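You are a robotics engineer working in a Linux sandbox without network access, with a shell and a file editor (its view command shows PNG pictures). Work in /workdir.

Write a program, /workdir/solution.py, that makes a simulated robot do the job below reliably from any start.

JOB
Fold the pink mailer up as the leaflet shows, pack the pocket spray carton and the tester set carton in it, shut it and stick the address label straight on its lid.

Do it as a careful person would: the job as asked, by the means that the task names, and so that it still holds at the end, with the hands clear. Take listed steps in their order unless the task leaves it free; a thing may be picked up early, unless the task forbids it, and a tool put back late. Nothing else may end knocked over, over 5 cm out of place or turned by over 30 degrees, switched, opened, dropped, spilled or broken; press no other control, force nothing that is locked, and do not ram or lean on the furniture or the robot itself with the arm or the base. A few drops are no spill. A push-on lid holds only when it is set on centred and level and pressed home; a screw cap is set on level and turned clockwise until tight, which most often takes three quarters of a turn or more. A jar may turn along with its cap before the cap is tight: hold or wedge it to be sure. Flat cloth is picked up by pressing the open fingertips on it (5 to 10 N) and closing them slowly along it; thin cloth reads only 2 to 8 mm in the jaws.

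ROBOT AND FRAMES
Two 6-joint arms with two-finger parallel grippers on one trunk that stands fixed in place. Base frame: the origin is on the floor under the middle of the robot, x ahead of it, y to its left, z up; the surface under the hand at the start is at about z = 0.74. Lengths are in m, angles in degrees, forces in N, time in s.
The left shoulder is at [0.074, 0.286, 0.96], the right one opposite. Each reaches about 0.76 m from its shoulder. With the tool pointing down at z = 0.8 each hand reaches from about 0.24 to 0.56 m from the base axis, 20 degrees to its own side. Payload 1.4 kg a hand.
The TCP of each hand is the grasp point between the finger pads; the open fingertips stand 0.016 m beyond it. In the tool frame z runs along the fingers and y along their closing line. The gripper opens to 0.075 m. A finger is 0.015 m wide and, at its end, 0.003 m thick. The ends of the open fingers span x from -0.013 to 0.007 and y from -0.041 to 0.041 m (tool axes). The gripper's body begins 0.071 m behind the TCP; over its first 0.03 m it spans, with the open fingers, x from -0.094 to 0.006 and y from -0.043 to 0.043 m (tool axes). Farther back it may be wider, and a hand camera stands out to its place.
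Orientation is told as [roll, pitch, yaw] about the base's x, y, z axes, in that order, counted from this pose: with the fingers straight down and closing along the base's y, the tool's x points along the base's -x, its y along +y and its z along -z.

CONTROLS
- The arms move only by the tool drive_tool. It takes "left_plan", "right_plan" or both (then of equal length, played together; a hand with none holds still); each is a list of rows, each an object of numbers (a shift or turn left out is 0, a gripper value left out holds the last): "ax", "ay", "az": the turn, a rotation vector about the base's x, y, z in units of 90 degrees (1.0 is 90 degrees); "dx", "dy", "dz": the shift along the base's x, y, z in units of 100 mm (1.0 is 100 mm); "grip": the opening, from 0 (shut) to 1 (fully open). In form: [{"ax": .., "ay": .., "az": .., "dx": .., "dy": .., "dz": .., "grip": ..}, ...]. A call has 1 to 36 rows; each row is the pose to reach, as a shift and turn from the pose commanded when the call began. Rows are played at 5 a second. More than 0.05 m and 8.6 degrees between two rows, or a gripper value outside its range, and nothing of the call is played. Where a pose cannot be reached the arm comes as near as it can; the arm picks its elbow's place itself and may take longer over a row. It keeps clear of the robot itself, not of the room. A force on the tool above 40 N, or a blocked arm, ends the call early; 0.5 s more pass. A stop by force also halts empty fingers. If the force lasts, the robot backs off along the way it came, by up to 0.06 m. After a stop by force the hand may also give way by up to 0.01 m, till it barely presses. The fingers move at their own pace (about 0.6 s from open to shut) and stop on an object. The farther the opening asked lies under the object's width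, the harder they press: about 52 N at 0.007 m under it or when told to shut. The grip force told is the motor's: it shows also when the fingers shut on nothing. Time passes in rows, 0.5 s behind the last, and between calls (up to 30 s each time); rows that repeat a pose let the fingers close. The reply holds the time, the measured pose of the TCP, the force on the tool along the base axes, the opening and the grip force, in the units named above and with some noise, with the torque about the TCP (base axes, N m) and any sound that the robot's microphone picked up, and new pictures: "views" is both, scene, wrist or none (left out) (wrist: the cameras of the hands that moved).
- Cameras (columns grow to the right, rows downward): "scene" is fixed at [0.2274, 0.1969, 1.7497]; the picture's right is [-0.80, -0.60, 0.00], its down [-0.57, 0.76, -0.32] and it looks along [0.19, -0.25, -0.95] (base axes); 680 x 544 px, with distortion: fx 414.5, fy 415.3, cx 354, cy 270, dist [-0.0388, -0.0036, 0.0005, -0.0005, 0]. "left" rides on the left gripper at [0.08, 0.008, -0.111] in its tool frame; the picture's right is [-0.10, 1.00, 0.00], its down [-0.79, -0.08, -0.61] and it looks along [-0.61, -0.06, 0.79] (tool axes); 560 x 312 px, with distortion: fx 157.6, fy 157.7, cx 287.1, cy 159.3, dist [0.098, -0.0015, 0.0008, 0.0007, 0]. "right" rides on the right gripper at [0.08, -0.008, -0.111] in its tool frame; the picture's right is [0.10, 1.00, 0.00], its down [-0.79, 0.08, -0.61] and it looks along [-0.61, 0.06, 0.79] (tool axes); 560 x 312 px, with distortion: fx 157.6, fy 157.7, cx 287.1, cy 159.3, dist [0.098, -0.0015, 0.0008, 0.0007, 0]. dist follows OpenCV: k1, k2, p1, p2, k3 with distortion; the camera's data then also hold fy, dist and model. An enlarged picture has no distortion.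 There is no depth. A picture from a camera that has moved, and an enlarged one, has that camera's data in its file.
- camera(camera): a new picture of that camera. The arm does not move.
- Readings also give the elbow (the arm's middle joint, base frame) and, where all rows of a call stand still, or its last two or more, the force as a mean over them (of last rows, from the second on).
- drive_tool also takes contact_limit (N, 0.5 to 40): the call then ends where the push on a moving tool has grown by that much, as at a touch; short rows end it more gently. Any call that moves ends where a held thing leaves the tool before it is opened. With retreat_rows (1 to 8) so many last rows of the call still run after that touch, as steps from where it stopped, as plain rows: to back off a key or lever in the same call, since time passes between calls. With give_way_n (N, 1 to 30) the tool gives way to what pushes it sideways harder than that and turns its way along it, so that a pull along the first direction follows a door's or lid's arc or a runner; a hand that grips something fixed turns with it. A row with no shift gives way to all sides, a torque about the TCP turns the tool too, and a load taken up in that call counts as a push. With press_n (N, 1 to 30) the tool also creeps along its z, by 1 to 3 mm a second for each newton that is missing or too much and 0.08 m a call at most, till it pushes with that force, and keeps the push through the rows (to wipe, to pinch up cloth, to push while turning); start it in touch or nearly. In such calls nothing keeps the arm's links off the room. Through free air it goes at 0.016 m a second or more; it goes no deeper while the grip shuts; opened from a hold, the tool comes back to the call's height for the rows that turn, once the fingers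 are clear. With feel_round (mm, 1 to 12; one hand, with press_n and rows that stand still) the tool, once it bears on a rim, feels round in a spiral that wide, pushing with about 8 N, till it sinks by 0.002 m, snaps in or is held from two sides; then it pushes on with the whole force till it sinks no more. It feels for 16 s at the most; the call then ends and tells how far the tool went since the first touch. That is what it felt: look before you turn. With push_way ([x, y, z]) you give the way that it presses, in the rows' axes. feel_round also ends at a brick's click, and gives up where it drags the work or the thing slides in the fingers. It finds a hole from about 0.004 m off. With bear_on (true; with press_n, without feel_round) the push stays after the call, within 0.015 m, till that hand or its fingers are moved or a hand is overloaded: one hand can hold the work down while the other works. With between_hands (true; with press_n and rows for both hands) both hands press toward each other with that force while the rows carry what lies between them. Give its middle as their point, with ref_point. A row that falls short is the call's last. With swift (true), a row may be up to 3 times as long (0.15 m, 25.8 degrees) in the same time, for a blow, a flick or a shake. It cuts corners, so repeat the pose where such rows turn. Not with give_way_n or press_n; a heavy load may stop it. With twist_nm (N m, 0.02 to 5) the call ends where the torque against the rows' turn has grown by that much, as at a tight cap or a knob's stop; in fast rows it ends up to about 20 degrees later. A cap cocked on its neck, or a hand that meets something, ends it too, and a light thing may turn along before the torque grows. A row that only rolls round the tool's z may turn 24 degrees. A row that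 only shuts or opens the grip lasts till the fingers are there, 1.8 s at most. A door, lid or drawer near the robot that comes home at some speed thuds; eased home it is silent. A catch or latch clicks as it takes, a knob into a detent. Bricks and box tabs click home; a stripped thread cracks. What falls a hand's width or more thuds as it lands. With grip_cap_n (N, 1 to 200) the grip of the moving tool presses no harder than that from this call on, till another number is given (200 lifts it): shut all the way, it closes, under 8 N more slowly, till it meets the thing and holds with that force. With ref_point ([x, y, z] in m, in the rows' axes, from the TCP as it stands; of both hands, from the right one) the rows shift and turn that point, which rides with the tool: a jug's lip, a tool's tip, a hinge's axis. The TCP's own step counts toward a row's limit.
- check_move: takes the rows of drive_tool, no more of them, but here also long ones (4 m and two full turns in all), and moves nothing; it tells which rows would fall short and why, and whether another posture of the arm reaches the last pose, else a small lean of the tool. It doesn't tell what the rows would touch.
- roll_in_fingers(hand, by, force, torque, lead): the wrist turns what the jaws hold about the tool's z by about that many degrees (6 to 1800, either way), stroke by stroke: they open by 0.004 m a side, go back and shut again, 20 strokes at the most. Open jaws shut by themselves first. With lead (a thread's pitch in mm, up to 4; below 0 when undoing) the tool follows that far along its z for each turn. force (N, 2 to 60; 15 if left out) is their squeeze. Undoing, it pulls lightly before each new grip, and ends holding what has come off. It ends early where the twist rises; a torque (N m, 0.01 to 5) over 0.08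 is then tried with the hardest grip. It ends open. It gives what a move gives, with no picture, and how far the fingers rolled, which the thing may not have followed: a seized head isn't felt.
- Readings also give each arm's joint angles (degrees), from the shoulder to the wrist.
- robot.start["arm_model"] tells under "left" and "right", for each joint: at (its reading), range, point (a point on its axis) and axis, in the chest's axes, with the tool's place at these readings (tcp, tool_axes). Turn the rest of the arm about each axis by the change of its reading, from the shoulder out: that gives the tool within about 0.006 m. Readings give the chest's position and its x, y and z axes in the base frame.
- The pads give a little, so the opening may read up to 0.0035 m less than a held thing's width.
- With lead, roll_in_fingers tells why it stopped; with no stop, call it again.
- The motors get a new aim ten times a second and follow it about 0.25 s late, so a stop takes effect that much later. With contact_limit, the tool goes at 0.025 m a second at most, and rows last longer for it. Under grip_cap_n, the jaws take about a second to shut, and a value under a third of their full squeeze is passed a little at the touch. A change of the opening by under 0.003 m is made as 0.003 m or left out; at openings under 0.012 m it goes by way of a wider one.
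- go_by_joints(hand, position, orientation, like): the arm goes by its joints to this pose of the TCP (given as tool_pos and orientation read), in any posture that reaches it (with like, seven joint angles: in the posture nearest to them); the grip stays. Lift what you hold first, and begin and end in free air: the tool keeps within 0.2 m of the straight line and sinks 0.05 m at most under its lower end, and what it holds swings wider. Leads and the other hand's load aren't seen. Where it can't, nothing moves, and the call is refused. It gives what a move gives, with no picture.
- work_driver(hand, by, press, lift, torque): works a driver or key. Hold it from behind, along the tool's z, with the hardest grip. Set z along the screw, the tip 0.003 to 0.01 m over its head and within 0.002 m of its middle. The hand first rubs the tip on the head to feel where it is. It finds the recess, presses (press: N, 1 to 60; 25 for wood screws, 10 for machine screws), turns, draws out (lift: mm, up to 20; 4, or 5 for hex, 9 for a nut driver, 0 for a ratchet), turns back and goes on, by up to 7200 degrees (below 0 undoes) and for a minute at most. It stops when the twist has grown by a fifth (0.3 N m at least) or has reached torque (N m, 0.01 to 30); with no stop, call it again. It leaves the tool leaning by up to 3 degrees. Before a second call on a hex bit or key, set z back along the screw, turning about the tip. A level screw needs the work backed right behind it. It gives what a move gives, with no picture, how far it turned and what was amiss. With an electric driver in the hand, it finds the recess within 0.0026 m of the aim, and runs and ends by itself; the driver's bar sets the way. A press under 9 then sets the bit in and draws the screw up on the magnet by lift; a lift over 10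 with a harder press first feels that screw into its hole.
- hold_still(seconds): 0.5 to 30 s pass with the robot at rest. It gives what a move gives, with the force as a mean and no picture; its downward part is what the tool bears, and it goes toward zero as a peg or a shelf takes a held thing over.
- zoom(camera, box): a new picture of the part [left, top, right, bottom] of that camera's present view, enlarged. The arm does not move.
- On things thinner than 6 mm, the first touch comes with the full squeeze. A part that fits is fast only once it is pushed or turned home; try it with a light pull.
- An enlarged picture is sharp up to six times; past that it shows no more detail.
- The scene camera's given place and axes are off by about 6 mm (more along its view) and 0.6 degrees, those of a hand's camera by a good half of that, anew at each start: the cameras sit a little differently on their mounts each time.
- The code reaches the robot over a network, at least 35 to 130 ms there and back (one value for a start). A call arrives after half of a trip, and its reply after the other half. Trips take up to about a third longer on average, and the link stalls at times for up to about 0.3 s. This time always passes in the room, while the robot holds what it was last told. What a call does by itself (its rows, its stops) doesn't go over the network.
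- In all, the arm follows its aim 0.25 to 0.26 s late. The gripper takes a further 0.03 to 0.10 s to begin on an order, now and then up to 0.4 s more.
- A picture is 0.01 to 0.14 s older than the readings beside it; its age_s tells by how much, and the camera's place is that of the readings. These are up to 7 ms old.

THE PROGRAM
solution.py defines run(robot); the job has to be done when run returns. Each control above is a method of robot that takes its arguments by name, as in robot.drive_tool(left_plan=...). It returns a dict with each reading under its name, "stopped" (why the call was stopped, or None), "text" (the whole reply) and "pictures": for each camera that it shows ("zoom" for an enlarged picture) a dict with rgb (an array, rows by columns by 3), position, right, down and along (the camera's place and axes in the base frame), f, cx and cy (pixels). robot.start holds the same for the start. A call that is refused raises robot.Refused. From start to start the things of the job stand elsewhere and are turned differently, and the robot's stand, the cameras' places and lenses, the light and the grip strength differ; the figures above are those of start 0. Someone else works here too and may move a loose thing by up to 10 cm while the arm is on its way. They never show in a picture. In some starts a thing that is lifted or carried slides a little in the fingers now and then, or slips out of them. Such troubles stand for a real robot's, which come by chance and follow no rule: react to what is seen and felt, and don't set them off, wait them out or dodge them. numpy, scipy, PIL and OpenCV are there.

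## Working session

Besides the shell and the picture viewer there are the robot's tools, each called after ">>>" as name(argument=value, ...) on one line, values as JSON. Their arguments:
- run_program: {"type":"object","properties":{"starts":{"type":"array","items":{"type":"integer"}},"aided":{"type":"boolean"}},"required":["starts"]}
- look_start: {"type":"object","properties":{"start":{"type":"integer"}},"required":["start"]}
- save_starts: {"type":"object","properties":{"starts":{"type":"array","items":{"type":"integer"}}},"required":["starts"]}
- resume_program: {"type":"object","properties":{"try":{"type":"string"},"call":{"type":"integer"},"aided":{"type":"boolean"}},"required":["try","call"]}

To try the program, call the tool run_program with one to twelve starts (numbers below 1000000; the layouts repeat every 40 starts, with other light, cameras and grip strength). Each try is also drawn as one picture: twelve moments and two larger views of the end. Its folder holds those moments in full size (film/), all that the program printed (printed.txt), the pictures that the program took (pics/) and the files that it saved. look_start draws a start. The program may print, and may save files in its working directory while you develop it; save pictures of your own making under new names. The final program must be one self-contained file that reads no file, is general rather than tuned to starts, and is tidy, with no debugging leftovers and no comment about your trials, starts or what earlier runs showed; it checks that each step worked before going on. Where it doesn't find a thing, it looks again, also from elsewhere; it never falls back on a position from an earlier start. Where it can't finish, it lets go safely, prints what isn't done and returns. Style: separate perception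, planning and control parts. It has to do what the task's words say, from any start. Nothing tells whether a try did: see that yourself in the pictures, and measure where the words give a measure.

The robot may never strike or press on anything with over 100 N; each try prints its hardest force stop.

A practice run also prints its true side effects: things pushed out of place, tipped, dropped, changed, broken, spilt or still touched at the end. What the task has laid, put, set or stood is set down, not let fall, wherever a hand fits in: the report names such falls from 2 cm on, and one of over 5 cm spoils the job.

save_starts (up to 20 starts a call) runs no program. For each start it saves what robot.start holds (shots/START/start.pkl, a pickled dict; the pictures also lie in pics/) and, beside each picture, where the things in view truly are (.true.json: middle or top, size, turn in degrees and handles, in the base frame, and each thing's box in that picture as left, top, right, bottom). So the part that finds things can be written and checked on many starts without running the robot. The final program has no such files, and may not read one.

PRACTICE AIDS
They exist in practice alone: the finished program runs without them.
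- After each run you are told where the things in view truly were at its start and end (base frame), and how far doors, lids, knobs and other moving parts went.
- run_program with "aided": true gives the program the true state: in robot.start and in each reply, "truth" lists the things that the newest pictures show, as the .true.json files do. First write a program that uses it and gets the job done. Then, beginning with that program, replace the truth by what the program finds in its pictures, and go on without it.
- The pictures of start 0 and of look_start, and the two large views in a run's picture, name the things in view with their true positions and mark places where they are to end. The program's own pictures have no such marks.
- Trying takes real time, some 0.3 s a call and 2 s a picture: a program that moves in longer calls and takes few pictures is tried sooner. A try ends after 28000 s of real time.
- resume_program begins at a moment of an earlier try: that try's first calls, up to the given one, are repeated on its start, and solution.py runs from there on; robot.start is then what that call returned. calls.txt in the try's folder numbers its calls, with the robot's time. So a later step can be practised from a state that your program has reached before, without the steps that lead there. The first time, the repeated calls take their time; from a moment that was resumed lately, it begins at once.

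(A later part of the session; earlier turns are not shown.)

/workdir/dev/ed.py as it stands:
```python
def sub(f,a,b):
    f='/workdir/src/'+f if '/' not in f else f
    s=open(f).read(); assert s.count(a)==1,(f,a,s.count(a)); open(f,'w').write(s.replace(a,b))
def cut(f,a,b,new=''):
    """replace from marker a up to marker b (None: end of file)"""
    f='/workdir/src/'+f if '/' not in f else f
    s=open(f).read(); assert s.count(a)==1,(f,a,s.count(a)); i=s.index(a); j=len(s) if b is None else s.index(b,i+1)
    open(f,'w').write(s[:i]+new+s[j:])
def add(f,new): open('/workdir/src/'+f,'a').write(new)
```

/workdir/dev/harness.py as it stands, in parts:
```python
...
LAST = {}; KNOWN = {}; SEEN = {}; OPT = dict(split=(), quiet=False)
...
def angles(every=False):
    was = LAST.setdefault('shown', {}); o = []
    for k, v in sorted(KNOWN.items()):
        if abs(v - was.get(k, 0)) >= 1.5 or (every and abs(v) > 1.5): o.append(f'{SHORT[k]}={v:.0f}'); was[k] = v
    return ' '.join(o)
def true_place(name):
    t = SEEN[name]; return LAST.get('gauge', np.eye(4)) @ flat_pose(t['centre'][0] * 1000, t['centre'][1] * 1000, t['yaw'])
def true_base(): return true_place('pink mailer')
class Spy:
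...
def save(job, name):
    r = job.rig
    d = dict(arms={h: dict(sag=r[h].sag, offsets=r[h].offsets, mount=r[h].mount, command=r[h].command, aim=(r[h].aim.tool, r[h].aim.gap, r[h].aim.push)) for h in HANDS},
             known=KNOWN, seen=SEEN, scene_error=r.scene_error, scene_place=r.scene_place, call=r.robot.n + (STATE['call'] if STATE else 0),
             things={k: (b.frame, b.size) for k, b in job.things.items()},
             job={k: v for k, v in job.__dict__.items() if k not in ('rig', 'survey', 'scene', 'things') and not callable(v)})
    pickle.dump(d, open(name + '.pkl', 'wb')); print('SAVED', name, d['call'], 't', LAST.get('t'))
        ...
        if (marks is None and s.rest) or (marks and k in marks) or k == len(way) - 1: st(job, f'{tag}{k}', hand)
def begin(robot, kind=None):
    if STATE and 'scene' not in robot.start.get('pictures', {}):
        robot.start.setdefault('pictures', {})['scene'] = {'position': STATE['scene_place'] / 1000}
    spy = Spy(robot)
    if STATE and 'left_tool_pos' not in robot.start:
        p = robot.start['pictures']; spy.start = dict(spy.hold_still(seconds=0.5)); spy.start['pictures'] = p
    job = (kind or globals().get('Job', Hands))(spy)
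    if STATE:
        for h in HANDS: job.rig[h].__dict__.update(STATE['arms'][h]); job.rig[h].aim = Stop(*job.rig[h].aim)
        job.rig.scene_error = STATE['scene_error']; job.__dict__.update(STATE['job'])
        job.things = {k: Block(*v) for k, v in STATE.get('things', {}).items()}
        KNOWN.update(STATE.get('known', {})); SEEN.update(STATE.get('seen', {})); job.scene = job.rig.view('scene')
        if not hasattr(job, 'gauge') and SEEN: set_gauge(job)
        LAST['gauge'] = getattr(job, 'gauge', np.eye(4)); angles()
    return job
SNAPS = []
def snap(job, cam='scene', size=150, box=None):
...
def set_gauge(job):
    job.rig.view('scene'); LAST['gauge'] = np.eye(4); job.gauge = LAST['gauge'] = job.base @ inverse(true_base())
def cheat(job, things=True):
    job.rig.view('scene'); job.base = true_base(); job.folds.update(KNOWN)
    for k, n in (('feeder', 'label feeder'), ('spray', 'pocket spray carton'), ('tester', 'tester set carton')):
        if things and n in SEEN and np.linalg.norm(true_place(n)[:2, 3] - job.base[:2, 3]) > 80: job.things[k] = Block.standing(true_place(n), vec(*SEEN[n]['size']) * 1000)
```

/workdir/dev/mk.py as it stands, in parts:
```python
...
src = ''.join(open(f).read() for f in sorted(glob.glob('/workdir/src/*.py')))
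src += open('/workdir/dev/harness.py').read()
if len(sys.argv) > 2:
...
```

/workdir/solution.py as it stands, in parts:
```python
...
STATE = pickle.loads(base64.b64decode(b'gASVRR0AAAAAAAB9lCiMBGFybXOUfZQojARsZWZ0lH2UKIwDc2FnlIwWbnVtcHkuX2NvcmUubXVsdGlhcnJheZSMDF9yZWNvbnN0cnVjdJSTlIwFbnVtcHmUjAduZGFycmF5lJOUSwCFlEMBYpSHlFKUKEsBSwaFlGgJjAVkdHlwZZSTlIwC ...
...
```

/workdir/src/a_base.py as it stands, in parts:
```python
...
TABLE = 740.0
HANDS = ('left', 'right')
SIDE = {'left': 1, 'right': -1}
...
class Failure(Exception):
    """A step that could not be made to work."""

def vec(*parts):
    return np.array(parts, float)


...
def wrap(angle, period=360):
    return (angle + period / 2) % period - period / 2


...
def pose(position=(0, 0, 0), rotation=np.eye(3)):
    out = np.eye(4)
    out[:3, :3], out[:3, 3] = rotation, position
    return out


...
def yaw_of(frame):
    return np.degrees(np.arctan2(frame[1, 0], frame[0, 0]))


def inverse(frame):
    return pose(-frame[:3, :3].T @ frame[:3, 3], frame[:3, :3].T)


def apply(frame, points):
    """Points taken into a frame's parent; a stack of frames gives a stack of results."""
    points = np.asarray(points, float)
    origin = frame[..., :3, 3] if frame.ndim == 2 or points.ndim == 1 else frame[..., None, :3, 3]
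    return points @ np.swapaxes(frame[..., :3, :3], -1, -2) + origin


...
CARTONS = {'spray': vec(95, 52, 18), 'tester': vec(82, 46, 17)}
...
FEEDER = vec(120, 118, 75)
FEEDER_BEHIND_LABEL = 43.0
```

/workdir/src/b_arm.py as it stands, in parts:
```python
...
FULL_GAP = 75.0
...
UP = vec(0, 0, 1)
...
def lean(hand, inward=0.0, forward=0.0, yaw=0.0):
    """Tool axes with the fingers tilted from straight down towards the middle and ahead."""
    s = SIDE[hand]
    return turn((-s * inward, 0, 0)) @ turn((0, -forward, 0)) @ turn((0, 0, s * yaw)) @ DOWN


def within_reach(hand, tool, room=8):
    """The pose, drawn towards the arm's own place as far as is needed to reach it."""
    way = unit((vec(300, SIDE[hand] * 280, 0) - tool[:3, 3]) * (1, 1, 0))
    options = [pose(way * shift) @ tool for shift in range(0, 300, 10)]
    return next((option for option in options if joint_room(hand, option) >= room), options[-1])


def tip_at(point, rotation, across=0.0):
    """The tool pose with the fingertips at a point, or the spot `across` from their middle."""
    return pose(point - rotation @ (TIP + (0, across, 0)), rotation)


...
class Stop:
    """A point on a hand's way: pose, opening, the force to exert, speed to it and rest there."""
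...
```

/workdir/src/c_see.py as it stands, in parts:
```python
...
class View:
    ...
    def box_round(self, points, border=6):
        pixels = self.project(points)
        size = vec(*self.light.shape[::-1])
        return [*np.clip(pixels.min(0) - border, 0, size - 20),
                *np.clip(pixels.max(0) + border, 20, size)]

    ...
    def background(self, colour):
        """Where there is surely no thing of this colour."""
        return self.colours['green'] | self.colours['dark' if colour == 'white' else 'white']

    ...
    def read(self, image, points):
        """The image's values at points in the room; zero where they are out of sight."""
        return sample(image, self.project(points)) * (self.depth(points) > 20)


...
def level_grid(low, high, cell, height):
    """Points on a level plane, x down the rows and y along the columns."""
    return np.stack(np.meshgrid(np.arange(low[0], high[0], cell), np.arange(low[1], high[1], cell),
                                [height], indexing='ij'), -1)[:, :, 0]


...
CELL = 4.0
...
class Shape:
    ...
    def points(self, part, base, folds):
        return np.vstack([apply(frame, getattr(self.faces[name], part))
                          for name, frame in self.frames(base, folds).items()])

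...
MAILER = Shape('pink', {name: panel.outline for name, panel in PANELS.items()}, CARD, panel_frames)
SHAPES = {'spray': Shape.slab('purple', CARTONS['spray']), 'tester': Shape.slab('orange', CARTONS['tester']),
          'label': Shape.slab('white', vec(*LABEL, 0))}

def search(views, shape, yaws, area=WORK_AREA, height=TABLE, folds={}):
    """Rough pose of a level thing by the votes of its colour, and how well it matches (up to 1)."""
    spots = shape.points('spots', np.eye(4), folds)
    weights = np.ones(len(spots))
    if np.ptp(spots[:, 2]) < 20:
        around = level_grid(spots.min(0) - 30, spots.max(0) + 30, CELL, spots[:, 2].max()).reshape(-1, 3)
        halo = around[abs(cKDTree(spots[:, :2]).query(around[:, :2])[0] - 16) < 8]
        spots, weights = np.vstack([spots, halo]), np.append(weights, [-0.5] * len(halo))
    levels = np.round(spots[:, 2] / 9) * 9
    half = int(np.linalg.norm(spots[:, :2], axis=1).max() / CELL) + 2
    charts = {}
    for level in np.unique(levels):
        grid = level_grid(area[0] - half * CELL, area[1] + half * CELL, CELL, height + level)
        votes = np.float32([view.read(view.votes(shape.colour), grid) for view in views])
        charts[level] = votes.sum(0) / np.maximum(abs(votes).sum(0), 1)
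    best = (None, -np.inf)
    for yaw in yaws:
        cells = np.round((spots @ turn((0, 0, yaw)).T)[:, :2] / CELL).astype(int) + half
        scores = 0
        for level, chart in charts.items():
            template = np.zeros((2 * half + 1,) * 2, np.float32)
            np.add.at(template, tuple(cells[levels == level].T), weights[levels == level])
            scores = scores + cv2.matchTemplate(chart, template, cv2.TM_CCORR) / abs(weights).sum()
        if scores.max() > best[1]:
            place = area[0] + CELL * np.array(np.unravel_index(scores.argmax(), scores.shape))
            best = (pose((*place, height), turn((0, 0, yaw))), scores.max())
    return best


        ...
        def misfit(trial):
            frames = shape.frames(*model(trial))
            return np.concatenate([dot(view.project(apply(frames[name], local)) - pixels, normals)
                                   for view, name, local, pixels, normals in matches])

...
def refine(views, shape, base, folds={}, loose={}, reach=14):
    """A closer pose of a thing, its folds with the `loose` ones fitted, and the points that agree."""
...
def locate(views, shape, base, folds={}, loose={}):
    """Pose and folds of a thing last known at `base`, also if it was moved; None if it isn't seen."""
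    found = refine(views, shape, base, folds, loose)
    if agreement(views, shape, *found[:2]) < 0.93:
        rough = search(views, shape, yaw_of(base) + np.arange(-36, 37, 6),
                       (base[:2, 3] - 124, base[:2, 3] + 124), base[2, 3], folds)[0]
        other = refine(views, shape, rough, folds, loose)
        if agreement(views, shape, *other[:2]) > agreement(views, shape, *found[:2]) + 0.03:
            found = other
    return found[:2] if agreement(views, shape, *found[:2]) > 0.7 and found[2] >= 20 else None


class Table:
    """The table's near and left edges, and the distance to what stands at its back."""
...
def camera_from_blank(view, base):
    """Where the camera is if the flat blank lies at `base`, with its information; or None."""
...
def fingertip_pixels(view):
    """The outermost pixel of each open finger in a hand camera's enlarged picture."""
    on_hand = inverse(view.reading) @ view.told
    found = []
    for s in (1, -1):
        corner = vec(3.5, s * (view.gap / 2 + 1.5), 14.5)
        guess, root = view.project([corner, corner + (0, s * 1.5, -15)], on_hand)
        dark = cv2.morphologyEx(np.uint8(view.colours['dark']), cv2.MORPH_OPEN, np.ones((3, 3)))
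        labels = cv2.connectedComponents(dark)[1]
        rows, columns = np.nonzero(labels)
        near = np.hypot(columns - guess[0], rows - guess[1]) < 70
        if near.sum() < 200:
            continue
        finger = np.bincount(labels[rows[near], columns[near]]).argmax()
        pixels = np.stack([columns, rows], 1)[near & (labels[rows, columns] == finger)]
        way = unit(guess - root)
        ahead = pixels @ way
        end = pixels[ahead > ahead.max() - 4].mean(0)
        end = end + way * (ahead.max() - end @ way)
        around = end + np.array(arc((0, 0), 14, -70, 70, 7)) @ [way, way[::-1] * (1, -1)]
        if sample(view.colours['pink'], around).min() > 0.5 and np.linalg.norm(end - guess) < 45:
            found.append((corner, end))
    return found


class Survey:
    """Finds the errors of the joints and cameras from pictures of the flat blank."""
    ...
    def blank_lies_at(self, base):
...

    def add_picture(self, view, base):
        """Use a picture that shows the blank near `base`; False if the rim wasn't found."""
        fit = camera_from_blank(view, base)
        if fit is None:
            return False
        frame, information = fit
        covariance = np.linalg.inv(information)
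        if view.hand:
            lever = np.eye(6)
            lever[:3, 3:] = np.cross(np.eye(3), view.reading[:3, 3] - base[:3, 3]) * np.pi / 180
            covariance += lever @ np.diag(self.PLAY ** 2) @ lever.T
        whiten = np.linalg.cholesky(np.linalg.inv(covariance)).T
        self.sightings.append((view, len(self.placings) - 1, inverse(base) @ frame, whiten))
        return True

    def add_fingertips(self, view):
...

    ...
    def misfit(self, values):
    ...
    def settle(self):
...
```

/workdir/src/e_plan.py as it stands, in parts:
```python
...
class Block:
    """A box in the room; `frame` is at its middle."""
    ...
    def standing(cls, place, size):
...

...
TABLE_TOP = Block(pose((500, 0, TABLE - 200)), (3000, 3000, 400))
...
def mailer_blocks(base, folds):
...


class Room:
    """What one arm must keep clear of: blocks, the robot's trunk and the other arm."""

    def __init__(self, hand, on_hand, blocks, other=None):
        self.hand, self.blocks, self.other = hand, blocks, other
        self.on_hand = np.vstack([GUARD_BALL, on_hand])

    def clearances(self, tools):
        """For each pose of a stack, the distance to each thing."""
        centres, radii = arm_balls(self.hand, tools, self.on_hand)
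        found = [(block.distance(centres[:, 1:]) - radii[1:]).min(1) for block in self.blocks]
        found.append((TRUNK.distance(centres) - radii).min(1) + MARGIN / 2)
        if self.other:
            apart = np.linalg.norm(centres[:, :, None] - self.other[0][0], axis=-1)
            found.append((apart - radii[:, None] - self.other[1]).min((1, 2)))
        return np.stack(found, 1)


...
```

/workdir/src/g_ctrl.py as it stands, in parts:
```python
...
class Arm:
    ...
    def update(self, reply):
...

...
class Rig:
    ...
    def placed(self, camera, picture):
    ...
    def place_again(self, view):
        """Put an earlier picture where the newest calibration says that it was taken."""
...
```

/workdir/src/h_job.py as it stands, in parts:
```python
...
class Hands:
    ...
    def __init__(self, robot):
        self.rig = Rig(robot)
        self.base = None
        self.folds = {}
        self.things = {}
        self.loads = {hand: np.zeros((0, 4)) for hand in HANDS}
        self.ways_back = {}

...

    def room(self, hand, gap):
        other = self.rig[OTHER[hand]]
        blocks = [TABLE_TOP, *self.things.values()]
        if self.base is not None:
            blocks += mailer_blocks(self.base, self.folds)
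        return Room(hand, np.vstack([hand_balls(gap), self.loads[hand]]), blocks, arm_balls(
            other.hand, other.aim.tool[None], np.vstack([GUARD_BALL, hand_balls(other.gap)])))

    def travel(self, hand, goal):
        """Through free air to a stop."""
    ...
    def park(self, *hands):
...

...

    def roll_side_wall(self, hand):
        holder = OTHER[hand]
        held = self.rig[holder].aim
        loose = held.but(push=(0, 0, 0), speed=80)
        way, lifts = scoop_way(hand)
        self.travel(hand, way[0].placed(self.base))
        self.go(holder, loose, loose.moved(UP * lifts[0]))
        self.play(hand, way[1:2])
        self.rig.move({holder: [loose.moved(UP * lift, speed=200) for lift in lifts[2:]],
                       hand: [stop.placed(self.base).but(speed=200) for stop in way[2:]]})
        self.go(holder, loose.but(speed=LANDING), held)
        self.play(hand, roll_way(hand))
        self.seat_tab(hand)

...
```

View /tmp/m.png

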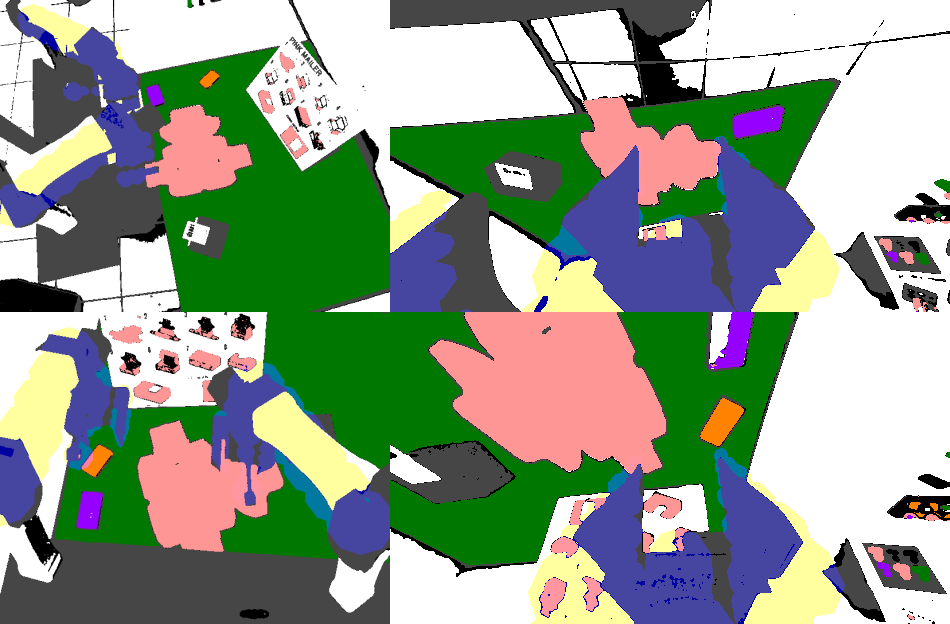

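```bash
cd /workdir && python3 - <<'E'
exec(open('/workdir/dev/ed.py').read())
sub('c_see.py',"""        return self.colours['green'] | self.colours['dark' if colour == 'white' else 'white']""",
"""        return self.colours['green'] | self.colours[{'white': 'dark', 'pink': 'white'}.get(colour, 'pink')]""")
cut('c_see.py',"    def add_picture(self, view, base):","        if fit is None:",'''    def forget_placing(self):
        self.sightings = [entry for entry in self.sightings if entry[1] < len(self.placings) - 1]

    def add_picture(self, view, rough=False):
        """Use a picture of the blank, `rough` if its camera's place is in doubt; False if it won't do."""
        base = self.blank
        if rough:
            base = search([view], MAILER, yaw_of(base) + np.arange(-12, 13, 4), around(base, 110))[0]
        fit = camera_from_blank(view, base)
''')
sub('c_see.py',"""        rough = search(views, shape, yaw_of(base) + np.arange(-36, 37, 6),
                       (base[:2, 3] - 124, base[:2, 3] + 124), base[2, 3], folds)[0]""",
"""        rough = search(views, shape, yaw_of(base) + np.arange(-36, 37, 6), around(base, 124),
                       base[2, 3], folds)[0]""")
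sub('c_see.py',"def search(views,","""def around(base, reach):
    return base[:2, 3] - reach, base[:2, 3] + reach


def search(views,""")
sub('c_see.py',"""        around = level_grid(spots.min(0) - 30, spots.max(0) + 30, CELL, spots[:, 2].max()).reshape(-1, 3)
        halo = around[abs(cKDTree(spots[:, :2]).query(around[:, :2])[0] - 16) < 8]""","""        near = level_grid(spots.min(0) - 30, spots.max(0) + 30, CELL, spots[:, 2].max()).reshape(-1, 3)
        halo = near[abs(cKDTree(spots[:, :2]).query(near[:, :2])[0] - 16) < 8]""")
sub('c_see.py',"        around = end + np.array(","        beyond = end + np.array(")
sub('c_see.py',"view.colours['pink'], around)","view.colours['pink'], beyond)")
sub('a_base.py','''def vec(*parts):''','''def require(condition, complaint):
    if not condition:
        raise Failure(complaint)


def vec(*parts):''')
sub('a_base.py','''def inverse(frame):''','''def apart(first, second, lever=100):
    """How far two level poses differ, a turn counted at the end of a lever."""
    return np.hypot(np.linalg.norm((first - second)[:2, 3]),
                    lever * np.radians(wrap(yaw_of(first) - yaw_of(second))))


def inverse(frame):''')
sub('e_plan.py','''            apart = np.linalg.norm(centres[:, :, None] - self.other[0][0], axis=-1)
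            found.append((apart - radii''','''            spans = np.linalg.norm(centres[:, :, None] - self.other[0][0], axis=-1)
            found.append((spans - radii''')
sub('e_plan.py','''class Room:''','''def thing_block(name, place):
    """A carton's block, or for the label that of its feeder."""
    if name == 'label':
        return Block.standing(place @ pose((0, FEEDER_BEHIND_LABEL, -FEEDER[2])), FEEDER)
    return Block.standing(place, CARTONS[name])


class Room:''')
sub('h_job.py',"        self.things = {}\n","        self.table = None\n        self.places = {}\n")
sub('h_job.py',"""        blocks = [TABLE_TOP, *self.things.values()]
""","""        blocks = [TABLE_TOP, *self.obstacles()]
""")
sub('h_job.py',"""    def room(self, hand, gap):""","""    def obstacles(self, *left_out):
        blocks = [thing_block(name, place) for name, place in self.places.items() if name not in left_out]
        return blocks + [self.table] * (self.table is not None)

    def room(self, hand, gap):""")
s=open('/workdir/src/h_job.py').read()
open('/tmp/oldjob.txt','w').write(s[s.index('    def roll_side_wall'):])
cut('h_job.py',"\n    def roll_side_wall",None)
E
cat > src/i_eyes.py <<'E'


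# ============================================================== control: looking

FINGERTIP_BOX = (200, 100, 380, 200)
HIGH_LOOKS = [(170, 0, 10, 0), (70, 15, 10, -60)]
CLOSE_LOOKS = [(50, 0, 10, 0), (50, 45, 10, 0), (60, 15, 25, 20), (60, 10, 0, -70), (110, 10, 5, 0)]
SEARCH_SPOTS = [(480, 60), (480, 300), (330, 330), (600, 200)]


class Eyes(Hands):
    """Looking for things, and finding out how far the robot is from what it reads."""

    def __init__(self, robot):
        super().__init__(robot)
        self.survey = Survey(self.rig)
        self.overviews = [self.rig.placed(*entry) for entry in robot.start['pictures'].items()]

    def look_from(self, hand, spot, height, inward, forward, yaw):
        rotation = lean(hand, inward, forward, yaw)
        tool = tip_at(spot + UP * height - rotation[:, 2] * (1, 1, 0) * 40, rotation)
        self.travel(hand, Stop(within_reach(hand, tool), FULL_GAP))
        return self.rig.view(hand)

    def find(self, shape, yaws, hands, height=TABLE):
        """Search the whole table, in more and more pictures until the thing is there."""
        views = self.overviews
        for hand, (x, y) in [(None, (0, 0))] + [(hand, spot) for spot in SEARCH_SPOTS for hand in hands]:
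            if hand:
                views = [self.look_from(hand, vec(x, SIDE[hand] * y, TABLE), 200, 0, 12, 0)]
                self.park(hand)
            rough, score = search(views, shape, yaws, height=height)
            if score > 0.5:
                return refine(views, shape, rough)[0]
        raise Failure(f'the {shape.colour} thing is nowhere to be seen')

    def blank_from_above(self):
        """Where the scene camera sees the flat blank with both hands out of the way, or None."""
        self.park(*HANDS)
        self.overviews.append(self.rig.view('scene'))
        rough, score = search(self.overviews[-1:], MAILER, range(0, 360, 6))
        return refine(self.overviews[-1:], MAILER, rough)[0] if score > 0.45 else None

    def calibrate(self, looks):
        """Picture the flat blank from the scene camera and from several poses of each hand."""
        survey, rough = self.survey, looks is HIGH_LOOKS
        before = self.blank_from_above()
        self.base = self.find(MAILER, range(0, 360, 6), HANDS) if before is None else before
        survey.blank_lies_at(self.base)
        rim = MAILER.points('outline', self.base, {})
        survey.add_picture(self.rig.view('scene', self.overviews[-1].box_round(rim)), True)
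        for hand in HANDS:
            used = 0
            for k, look in enumerate(looks):
                view = self.look_from(hand, apply(survey.blank, (0, 20, 0)), *look)
                used += survey.add_picture(view, rough)
                if rough:
                    self.overviews.append(view)
                elif k % 3 == 0:
                    survey.add_fingertips(self.rig.view(hand, FINGERTIP_BOX))
                survey.settle()
            self.park(hand)
            require(used >= len(looks) / 2, f'the {hand} camera does not make out the blank')
        self.base, after = survey.blank, self.blank_from_above()
        if after is not None and apart(after, self.base) > 8:
            survey.forget_placing()
            raise Failure('the blank was moved')

    def find_things(self):
        for view in self.overviews:
            self.rig.place_again(view)
        for name in CARTONS:
            self.places[name] = self.find(SHAPES[name], range(0, 180, 9), ['left'])
        self.places['label'] = self.find(SHAPES['label'], range(-180, 0, 9), ['right'], TABLE + FEEDER[2])
        self.table = Table(self.overviews, self.obstacles() + mailer_blocks(self.base, {}))
E
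python3 - <<'E'
exec(open('/workdir/dev/ed.py').read())
H='/workdir/dev/harness.py'
sub(H,"""             things={k: (b.frame, b.size) for k, b in job.things.items()},
             job={k: v for k, v in job.__dict__.items() if k not in ('rig', 'survey', 'scene', 'things') and not callable(v)})""",
"""             gains=r.gains, table=job.table and vars(job.table),
             job={k: v for k, v in job.__dict__.items() if k not in ('rig', 'survey', 'scene', 'table', 'overviews') and not callable(v)})""")
cut(H,"def begin(robot, kind=None):","SNAPS = []",'''def begin(robot, kind=None):
    spy = Spy(robot)
    if STATE:
        spy.start = dict(spy.hold_still(seconds=0.5)); spy.start['pictures'] = {'scene': spy.camera(camera='scene')['pictures']['scene']}
    job = (kind or globals().get('Job', Eyes))(spy)
    if STATE:
        for h in HANDS: job.rig[h].__dict__.update(STATE['arms'][h]); job.rig[h].aim = Stop(*job.rig[h].aim)
        job.rig.scene_error = STATE['scene_error']; job.rig.gains = STATE['gains']; job.__dict__.update(STATE['job']); job.overviews = []
        if STATE['table']: job.table = Table.__new__(Table); job.table.__dict__.update(STATE['table'])
        KNOWN.update(STATE.get('known', {})); SEEN.update(STATE.get('seen', {}))
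        LAST['gauge'] = getattr(job, 'gauge', np.eye(4)); angles()
    job.scene = job.rig.placed('scene', spy.start['pictures']['scene'])
    return job
''')
cut(H,"def cheat(job",None,'''TRUE_NAMES = dict(spray='pocket spray carton', tester='tester set carton', label='address label')
def cheat(job):
    job.rig.view('scene'); job.base = true_base(); job.folds.update(KNOWN)
def errors(job):
    for k, n in TRUE_NAMES.items():
        if k in job.places and n in SEEN: t = true_place(n); print(k, job.places[k][:2, 3], 'err', (job.places[k] - t)[:2, 3], round(wrap(yaw_of(job.places[k]) - yaw_of(t), 180 + 180 * (k == 'label'))), end='; ')
    print()
''')
E
cat > dev/x1.py <<'E'
def run(robot):
    job = begin(robot)
    job.calibrate(HIGH_LOOKS); job.find_things(); set_gauge(job)
    m = job.survey.misfit(job.survey.values)
    print('gauge', job.base[:2, 3] - (inverse(job.gauge) @ job.base)[:2, 3], round(yaw_of(job.gauge), 1), len(job.survey.sightings), 'misfit', abs(m).max().round(1), 'edges', job.table.near, job.table.left)
    errors(job); save(job, 'found')
E
python3 dev/mk.py dev/x1.py
```

```text
(no output)
```

>>> run_program(starts=[0,3,4,12,14], aided=true)

```text
start 0: the program ran to its end; ended at 49 s after 26 calls; force stops 0; side effects: none; picture: runs/063_start0/film.png
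truly, at the start (base frame, m): pink mailer middle [0.38, -0.168, 0.741], turned 91.0 degrees; pocket spray carton middle [0.27, 0.19, 0.749], turned -132.0 degrees; pink mailer inside top [0.376, -0.168, 0.742], turned 91.0 degrees; tester set carton middle [0.451, 0.222, 0.748], turned 76.0 degrees; address label middle [0.459, -0.388, 0.815], turned -117.0 degrees; pink mailer back wall middle [0.299, -0.169, 0.741], turned to -0.0 degrees (shut 90.0, open 0.0); pink mailer left back ear middle [0.302, -0.275, 0.741], turned to 0.0 degrees (shut 90.0, open 0.0); pink mailer left outer wall middle [0.381, -0.284, 0.741], turned to -0.0 degrees (shut 90.0, open 0.0); pink mailer lid middle [0.22, -0.17, 0.741], turned to -0.0 degrees (shut 90.0, open 0.0); pink mailer left wall top middle [0.382, -0.316, 0.741], turned to -0.0 degrees (shut 90.0, open 0.0); pink mailer right inner wall middle [0.378, 0.012, 0.741], turned to -0.0 degrees (shut 90.0, open 0.0); pink mailer left lid wing middle [0.221, -0.268, 0.741], turned to 0.0 degrees (shut 90.0, open 0.0); pink mailer right back ear middle [0.3, -0.062, 0.741], turned to 0.0 degrees (shut 90.0, open 0.0); pink mailer right wall top middle [0.378, -0.019, 0.741], turned to -0.0 degrees (shut 90.0, open 0.0); pink mailer right lid wing middle [0.218, -0.071, 0.741], turned to 0.0 degrees (shut 90.0, open 0.0); pink mailer front wall middle [0.46, -0.167, 0.741], turned to 0.0 degrees (shut 90.0, open 0.0)
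truly, at the end (base frame, m): pink mailer middle [0.38, -0.168, 0.741], turned 91.0 degrees; pocket spray carton middle [0.27, 0.19, 0.749], turned -132.0 degrees; pink mailer inside top [0.376, -0.168, 0.742], turned 91.0 degrees; tester set carton middle [0.451, 0.222, 0.748], turned 76.0 degrees; address label middle [0.459, -0.388, 0.815], turned -117.0 degrees; pink mailer left inner wall middle [0.382, -0.348, 0.741], turned to -0.0 degrees (shut 90.0, open 0.0); pink mailer left wall top middle [0.382, -0.316, 0.741], turned to -0.0 degrees (shut 90.0, open 0.0); pink mailer left back ear middle [0.302, -0.275, 0.741], turned to 0.0 degrees (shut 90.0, open 0.0); pink mailer left lid wing middle [0.221, -0.268, 0.741], turned to 0.0 degrees (shut 90.0, open 0.0); label feeder middle [0.497, -0.407, 0.777], turned -117.0 degrees; pink mailer left outer wall middle [0.381, -0.284, 0.741], turned to -0.0 degrees (shut 90.0, open 0.0); pink mailer left front ear middle [0.46, -0.273, 0.741], turned to -0.0 degrees (shut 90.0, open 0.0); pink mailer lid middle [0.22, -0.17, 0.741], turned to -0.0 degrees (shut 90.0, open 0.0); pink mailer back wall middle [0.299, -0.169, 0.741], turned to -0.0 degrees (shut 90.0, open 0.0); pink mailer tuck flap middle [0.145, -0.171, 0.741], turned to -0.0 degrees (shut 90.0, open 0.0); pink mailer front wall middle [0.46, -0.167, 0.741], turned to 0.0 degrees (shut 90.0, open 0.0)
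truly, parts that move: pink mailer back wall turns from 90 (shut) to 0 (open) degrees: -0 at the start, -0 to -0 on the way, -0 at the end; pink mailer left back ear turns from 90 (shut) to 0 (open) degrees: 0 at the start, 0 to 0 on the way, 0 at the end; pink mailer left outer wall turns from 90 (shut) to 0 (open) degrees: -0 at the start, -0 to -0 on the way, -0 at the end; pink mailer lid turns from 90 (shut) to 0 (open) degrees: -0 at the start, -0 to -0 on the way, -0 at the end; pink mailer left wall top turns from 90 (shut) to 0 (open) degrees: -0 at the start, -0 to -0 on the way, -0 at the end; pink mailer right inner wall turns from 90 (shut) to 0 (open) degrees: -0 at the start, -0 to -0 on the way, -0 at the end; pink mailer left lid wing turns from 90 (shut) to 0 (open) degrees: 0 at the start, 0 to 0 on the way, 0 at the end; pink mailer right back ear turns from 90 (shut) to 0 (open) degrees: 0 at the start, 0 to 0 on the way, 0 at the end
gauge [5.4 4.6] 0.3 5 misfit 0.8 edges 180.0 292.0
spray [271.3 194.1] err [-2.1  0.1] 0; tester [451.4 226.9] err [-2.9 -0.1] 0; label [ 466.4 -381.2] err [0.8 1.7] 0; 
SAVED found 26 t 44.3

start 3: the program ran to its end; ended at 45 s after 26 calls; force stops 0; side effects: none; picture: runs/063_start3/film.png
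truly, at the start (base frame, m): pink mailer middle [0.496, -0.137, 0.741], turned -1.0 degrees; pocket spray carton middle [0.385, 0.206, 0.749], turned 97.0 degrees; pink mailer inside top [0.496, -0.133, 0.742], turned -1.0 degrees; tester set carton middle [0.631, 0.233, 0.748], turned -146.0 degrees; address label middle [0.431, -0.392, 0.815], turned -121.0 degrees; pink mailer left inner wall middle [0.316, -0.134, 0.741], turned to -0.0 degrees (shut 90.0, open 0.0); pink mailer left lid wing middle [0.4, 0.025, 0.741], turned to 0.0 degrees (shut 90.0, open 0.0); pink mailer left wall top middle [0.347, -0.135, 0.741], turned to -0.0 degrees (shut 90.0, open 0.0); pink mailer left outer wall middle [0.379, -0.135, 0.741], turned to -0.0 degrees (shut 90.0, open 0.0); pink mailer left back ear middle [0.39, -0.057, 0.741], turned to 0.0 degrees (shut 90.0, open 0.0); pink mailer left front ear middle [0.388, -0.214, 0.741], turned to -0.0 degrees (shut 90.0, open 0.0); pink mailer lid middle [0.498, 0.022, 0.741], turned to -0.0 degrees (shut 90.0, open 0.0); pink mailer tuck flap middle [0.499, 0.098, 0.741], turned to -0.0 degrees (shut 90.0, open 0.0); pink mailer front wall middle [0.494, -0.217, 0.741], turned to 0.0 degrees (shut 90.0, open 0.0); pink mailer back wall middle [0.497, -0.057, 0.741], turned to -0.0 degrees (shut 90.0, open 0.0); label feeder middle [0.468, -0.414, 0.777], turned -121.0 degrees
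truly, at the end (base frame, m): pink mailer middle [0.496, -0.137, 0.741], turned -1.0 degrees; pocket spray carton middle [0.385, 0.206, 0.749], turned 97.0 degrees; pink mailer inside top [0.496, -0.133, 0.742], turned -1.0 degrees; tester set carton middle [0.631, 0.233, 0.748], turned -146.0 degrees; address label middle [0.431, -0.392, 0.815], turned -121.0 degrees; label feeder middle [0.468, -0.414, 0.777], turned -121.0 degrees; pink mailer left front ear middle [0.388, -0.214, 0.741], turned to -0.0 degrees (shut 90.0, open 0.0); pink mailer front wall middle [0.494, -0.217, 0.741], turned to 0.0 degrees (shut 90.0, open 0.0); pink mailer left inner wall middle [0.316, -0.134, 0.741], turned to -0.0 degrees (shut 90.0, open 0.0); pink mailer left wall top middle [0.347, -0.135, 0.741], turned to -0.0 degrees (shut 90.0, open 0.0); pink mailer left outer wall middle [0.379, -0.135, 0.741], turned to -0.0 degrees (shut 90.0, open 0.0)
truly, parts that move: pink mailer left inner wall turns from 90 (shut) to 0 (open) degrees: -0 at the start, -0 to -0 on the way, -0 at the end; pink mailer left lid wing turns from 90 (shut) to 0 (open) degrees: 0 at the start, 0 to 0 on the way, 0 at the end; pink mailer left wall top turns from 90 (shut) to 0 (open) degrees: -0 at the start, -0 to -0 on the way, -0 at the end; pink mailer left outer wall turns from 90 (shut) to 0 (open) degrees: -0 at the start, -0 to -0 on the way, -0 at the end; pink mailer left back ear turns from 90 (shut) to 0 (open) degrees: 0 at the start, 0 to 0 on the way, 0 at the end; pink mailer left front ear turns from 90 (shut) to 0 (open) degrees: -0 at the start, -0 to -0 on the way, -0 at the end; pink mailer lid turns from 90 (shut) to 0 (open) degrees: -0 at the start, -0 to -0 on the way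, -0 at the end; pink mailer tuck flap turns from 90 (shut) to 0 (open) degrees: -0 at the start, -0 to -0 on the way, -0 at the end
gauge [ 0.4 -6.6] 0.2 5 misfit 0.7 edges 320.0 332.0
spray [383.9 203.6] err [-0.4  4.6] 0; tester [630.6 227.5] err [0.4 0.6] 1; label [ 432.3 -397.4] err [0.  1.5] 1; 
SAVED found 26 t 41.3

start 4: the program ran to its end; ended at 47 s after 24 calls; force stops 0; side effects: none; picture: runs/063_start4/film.png
truly, at the start (base frame, m): pink mailer middle [0.289, 0.006, 0.741], turned -83.0 degrees; pocket spray carton middle [0.242, 0.289, 0.749], turned -132.0 degrees; pink mailer inside top [0.293, 0.006, 0.742], turned -83.0 degrees; tester set carton middle [0.52, 0.275, 0.748], turned 1.0 degrees; address label middle [0.23, -0.312, 0.815], turned -67.0 degrees; pink mailer right outer wall middle [0.303, -0.11, 0.741], turned to -0.0 degrees (shut 90.0, open 0.0); pink mailer right wall top middle [0.307, -0.142, 0.741], turned to -0.0 degrees (shut 90.0, open 0.0); pink mailer left inner wall middle [0.266, 0.184, 0.741], turned to 0.0 degrees (shut 90.0, open 0.0); pink mailer right inner wall middle [0.311, -0.173, 0.741], turned to -0.0 degrees (shut 90.0, open 0.0); pink mailer right back ear middle [0.38, -0.09, 0.741], turned to 0.0 degrees (shut 90.0, open 0.0); pink mailer left wall top middle [0.27, 0.153, 0.741], turned to -0.0 degrees (shut 90.0, open 0.0); pink mailer right front ear middle [0.224, -0.11, 0.741], turned to -0.0 degrees (shut 90.0, open 0.0); pink mailer left back ear middle [0.354, 0.121, 0.741], turned to 0.0 degrees (shut 90.0, open 0.0); pink mailer left outer wall middle [0.274, 0.121, 0.741], turned to -0.0 degrees (shut 90.0, open 0.0); pink mailer back wall middle [0.369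, 0.016, 0.741], turned to -0.0 degrees (shut 90.0, open 0.0); pink mailer left lid wing middle [0.436, 0.124, 0.741], turned to 0.0 degrees (shut 90.0, open 0.0)
truly, at the end (base frame, m): pink mailer middle [0.289, 0.006, 0.741], turned -83.0 degrees; pocket spray carton middle [0.242, 0.289, 0.749], turned -132.0 degrees; pink mailer inside top [0.293, 0.006, 0.742], turned -83.0 degrees; tester set carton middle [0.52, 0.275, 0.748], turned 1.0 degrees; address label middle [0.23, -0.312, 0.815], turned -67.0 degrees; label feeder middle [0.27, -0.295, 0.777], turned -67.0 degrees; pink mailer left inner wall middle [0.266, 0.184, 0.741], turned to 0.0 degrees (shut 90.0, open 0.0); pink mailer right inner wall middle [0.311, -0.173, 0.741], turned to -0.0 degrees (shut 90.0, open 0.0); pink mailer left wall top middle [0.27, 0.153, 0.741], turned to -0.0 degrees (shut 90.0, open 0.0); pink mailer right wall top middle [0.307, -0.142, 0.741], turned to -0.0 degrees (shut 90.0, open 0.0); pink mailer left outer wall middle [0.274, 0.121, 0.741], turned to -0.0 degrees (shut 90.0, open 0.0); pink mailer right outer wall middle [0.303, -0.11, 0.741], turned to -0.0 degrees (shut 90.0, open 0.0); pink mailer right front ear middle [0.224, -0.11, 0.741], turned to -0.0 degrees (shut 90.0, open 0.0); pink mailer left back ear middle [0.354, 0.121, 0.741], turned to 0.0 degrees (shut 90.0, open 0.0)
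truly, parts that move: pink mailer right outer wall turns from 90 (shut) to 0 (open) degrees: -0 at the start, -0 to -0 on the way, -0 at the end; pink mailer right wall top turns from 90 (shut) to 0 (open) degrees: -0 at the start, -0 to -0 on the way, -0 at the end; pink mailer left inner wall turns from 90 (shut) to 0 (open) degrees: 0 at the start, 0 to 0 on the way, 0 at the end; pink mailer right inner wall turns from 90 (shut) to 0 (open) degrees: -0 at the start, -0 to -0 on the way, -0 at the end; pink mailer right back ear turns from 90 (shut) to 0 (open) degrees: 0 at the start, 0 to 0 on the way, 0 at the end; pink mailer left wall top turns from 90 (shut) to 0 (open) degrees: -0 at the start, -0 to -0 on the way, -0 at the end; pink mailer right front ear turns from 90 (shut) to 0 (open) degrees: -0 at the start, -0 to -0 on the way, -0 at the end; pink mailer left back ear turns from 90 (shut) to 0 (open) degrees: 0 at the start, 0 to 0 on the way, 0 at the end
gauge [ 8.6 -1.9] -0.2 5 misfit 0.7 edges 140.0 436.0
spray [251.9 287.6] err [0.5 0.4] 1; tester [529.9 272.7] err [0.5 0.3] 0; label [ 238.1 -312. ] err [0.4 1.8] 0; 
SAVED found 24 t 42.7

start 12: the program ran to its end; ended at 48 s after 24 calls; force stops 0; side effects: none; picture: runs/063_start12/film.png
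truly, at the start (base frame, m): pink mailer middle [0.447, 0.026, 0.741], turned -68.0 degrees; pocket spray carton middle [0.4, 0.293, 0.749], turned 7.0 degrees; pink mailer inside top [0.451, 0.027, 0.742], turned -68.0 degrees; tester set carton middle [0.5, 0.311, 0.748], turned -100.0 degrees; address label middle [0.527, -0.339, 0.815], turned -74.0 degrees; pink mailer right front ear middle [0.413, -0.102, 0.741], turned to -0.0 degrees (shut 90.0, open 0.0); pink mailer front wall middle [0.372, -0.004, 0.741], turned to 0.0 degrees (shut 90.0, open 0.0); pink mailer right outer wall middle [0.49, -0.082, 0.741], turned to -0.0 degrees (shut 90.0, open 0.0); pink mailer left front ear middle [0.334, 0.096, 0.741], turned to -0.0 degrees (shut 90.0, open 0.0); pink mailer right wall top middle [0.502, -0.112, 0.741], turned to -0.0 degrees (shut 90.0, open 0.0); pink mailer right inner wall middle [0.513, -0.141, 0.741], turned to -0.0 degrees (shut 90.0, open 0.0); pink mailer left inner wall middle [0.38, 0.193, 0.741], turned to -0.0 degrees (shut 90.0, open 0.0); pink mailer left wall top middle [0.392, 0.164, 0.741], turned to -0.0 degrees (shut 90.0, open 0.0); pink mailer left outer wall middle [0.404, 0.134, 0.741], turned to -0.0 degrees (shut 90.0, open 0.0); pink mailer right back ear middle [0.56, -0.044, 0.741], turned to 0.0 degrees (shut 90.0, open 0.0); pink mailer back wall middle [0.522, 0.056, 0.741], turned to -0.0 degrees (shut 90.0, open 0.0)
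truly, at the end (base frame, m): pink mailer middle [0.447, 0.026, 0.741], turned -68.0 degrees; pocket spray carton middle [0.4, 0.293, 0.749], turned 7.0 degrees; pink mailer inside top [0.451, 0.027, 0.742], turned -68.0 degrees; tester set carton middle [0.5, 0.311, 0.748], turned -100.0 degrees; address label middle [0.527, -0.339, 0.815], turned -74.0 degrees; pink mailer left inner wall middle [0.38, 0.193, 0.741], turned to -0.0 degrees (shut 90.0, open 0.0); label feeder middle [0.568, -0.327, 0.777], turned -74.0 degrees; pink mailer left wall top middle [0.392, 0.164, 0.741], turned to -0.0 degrees (shut 90.0, open 0.0); pink mailer left outer wall middle [0.404, 0.134, 0.741], turned to -0.0 degrees (shut 90.0, open 0.0)
truly, parts that move: pink mailer right front ear turns from 90 (shut) to 0 (open) degrees: -0 at the start, -0 to -0 on the way, -0 at the end; pink mailer front wall turns from 90 (shut) to 0 (open) degrees: 0 at the start, 0 to 0 on the way, 0 at the end; pink mailer right outer wall turns from 90 (shut) to 0 (open) degrees: -0 at the start, -0 to -0 on the way, -0 at the end; pink mailer left front ear turns from 90 (shut) to 0 (open) degrees: -0 at the start, -0 to -0 on the way, -0 at the end; pink mailer right wall top turns from 90 (shut) to 0 (open) degrees: -0 at the start, -0 to -0 on the way, -0 at the end; pink mailer right inner wall turns from 90 (shut) to 0 (open) degrees: -0 at the start, -0 to -0 on the way, -0 at the end; pink mailer left inner wall turns from 90 (shut) to 0 (open) degrees: -0 at the start, -0 to -0 on the way, -0 at the end; pink mailer left wall top turns from 90 (shut) to 0 (open) degrees: -0 at the start, -0 to -0 on the way, -0 at the end
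gauge [1.1 2.3] -0.5 5 misfit 0.7 edges 316.0 388.0
spray [401.7 295.7] err [-1.5  0.1] 0; tester [502.2 313.3] err [-1.1  0.5] 0; label [ 526.1 -336.1] err [0.9 1.3] 0; 
SAVED found 24 t 43.5

start 14: the program ran to its end; ended at 46 s after 26 calls; force stops 0; side effects: none; picture: runs/063_start14/film.png
truly, at the start (base frame, m): pink mailer middle [0.334, 0.058, 0.741], turned -158.0 degrees; pocket spray carton middle [0.261, 0.303, 0.749], turned -180.0 degrees; pink mailer inside top [0.336, 0.055, 0.742], turned -158.0 degrees; tester set carton middle [0.401, 0.308, 0.748], turned 153.0 degrees; address label middle [0.448, -0.277, 0.815], turned -82.0 degrees; pink mailer right back ear middle [0.265, -0.054, 0.741], turned to 0.0 degrees (shut 90.0, open 0.0); pink mailer right lid wing middle [0.302, -0.127, 0.741], turned to 0.0 degrees (shut 90.0, open 0.0); pink mailer back wall middle [0.364, -0.016, 0.741], turned to -0.0 degrees (shut 90.0, open 0.0); pink mailer left front ear middle [0.404, 0.171, 0.741], turned to -0.0 degrees (shut 90.0, open 0.0); pink mailer lid middle [0.393, -0.09, 0.741], turned to -0.0 degrees (shut 90.0, open 0.0); pink mailer front wall middle [0.304, 0.133, 0.741], turned to 0.0 degrees (shut 90.0, open 0.0); pink mailer right outer wall middle [0.226, 0.015, 0.741], turned to -0.0 degrees (shut 90.0, open 0.0); pink mailer tuck flap middle [0.422, -0.16, 0.741], turned to -0.0 degrees (shut 90.0, open 0.0); pink mailer right wall top middle [0.196, 0.003, 0.741], turned to -0.0 degrees (shut 90.0, open 0.0); pink mailer left outer wall middle [0.442, 0.102, 0.741], turned to -0.0 degrees (shut 90.0, open 0.0); pink mailer left wall top middle [0.472, 0.114, 0.741], turned to -0.0 degrees (shut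 90.0, open 0.0)
truly, at the end (base frame, m): pink mailer middle [0.334, 0.058, 0.741], turned -158.0 degrees; pocket spray carton middle [0.261, 0.303, 0.749], turned -180.0 degrees; pink mailer inside top [0.336, 0.055, 0.742], turned -158.0 degrees; tester set carton middle [0.401, 0.308, 0.748], turned 153.0 degrees; address label middle [0.448, -0.277, 0.815], turned -82.0 degrees; label feeder middle [0.491, -0.271, 0.777], turned -82.0 degrees; pink mailer left front ear middle [0.404, 0.171, 0.741], turned to -0.0 degrees (shut 90.0, open 0.0); pink mailer front wall middle [0.304, 0.133, 0.741], turned to 0.0 degrees (shut 90.0, open 0.0); pink mailer right lid wing middle [0.302, -0.127, 0.741], turned to 0.0 degrees (shut 90.0, open 0.0); pink mailer tuck flap middle [0.422, -0.16, 0.741], turned to -0.0 degrees (shut 90.0, open 0.0)
truly, parts that move: pink mailer right back ear turns from 90 (shut) to 0 (open) degrees: 0 at the start, 0 to 0 on the way, 0 at the end; pink mailer right lid wing turns from 90 (shut) to 0 (open) degrees: 0 at the start, 0 to 0 on the way, 0 at the end; pink mailer back wall turns from 90 (shut) to 0 (open) degrees: -0 at the start, -0 to -0 on the way, -0 at the end; pink mailer left front ear turns from 90 (shut) to 0 (open) degrees: -0 at the start, -0 to -0 on the way, -0 at the end; pink mailer lid turns from 90 (shut) to 0 (open) degrees: -0 at the start, -0 to -0 on the way, -0 at the end; pink mailer front wall turns from 90 (shut) to 0 (open) degrees: 0 at the start, 0 to 0 on the way, 0 at the end; pink mailer right outer wall turns from 90 (shut) to 0 (open) degrees: -0 at the start, -0 to -0 on the way, -0 at the end; pink mailer tuck flap turns from 90 (shut) to 0 (open) degrees: -0 at the start, -0 to -0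 on the way, -0 at the end
gauge [4.4 2.5] 0.3 5 misfit 1.6 edges 184.0 392.0
spray [263.5 303.6] err [-0.8 -1.6] 1; tester [403.3 310.3] err [-1.  -0.5] 0; label [ 455.4 -273.2] err [1.5 0.7] 0; 
SAVED found 26 t 40.6
```

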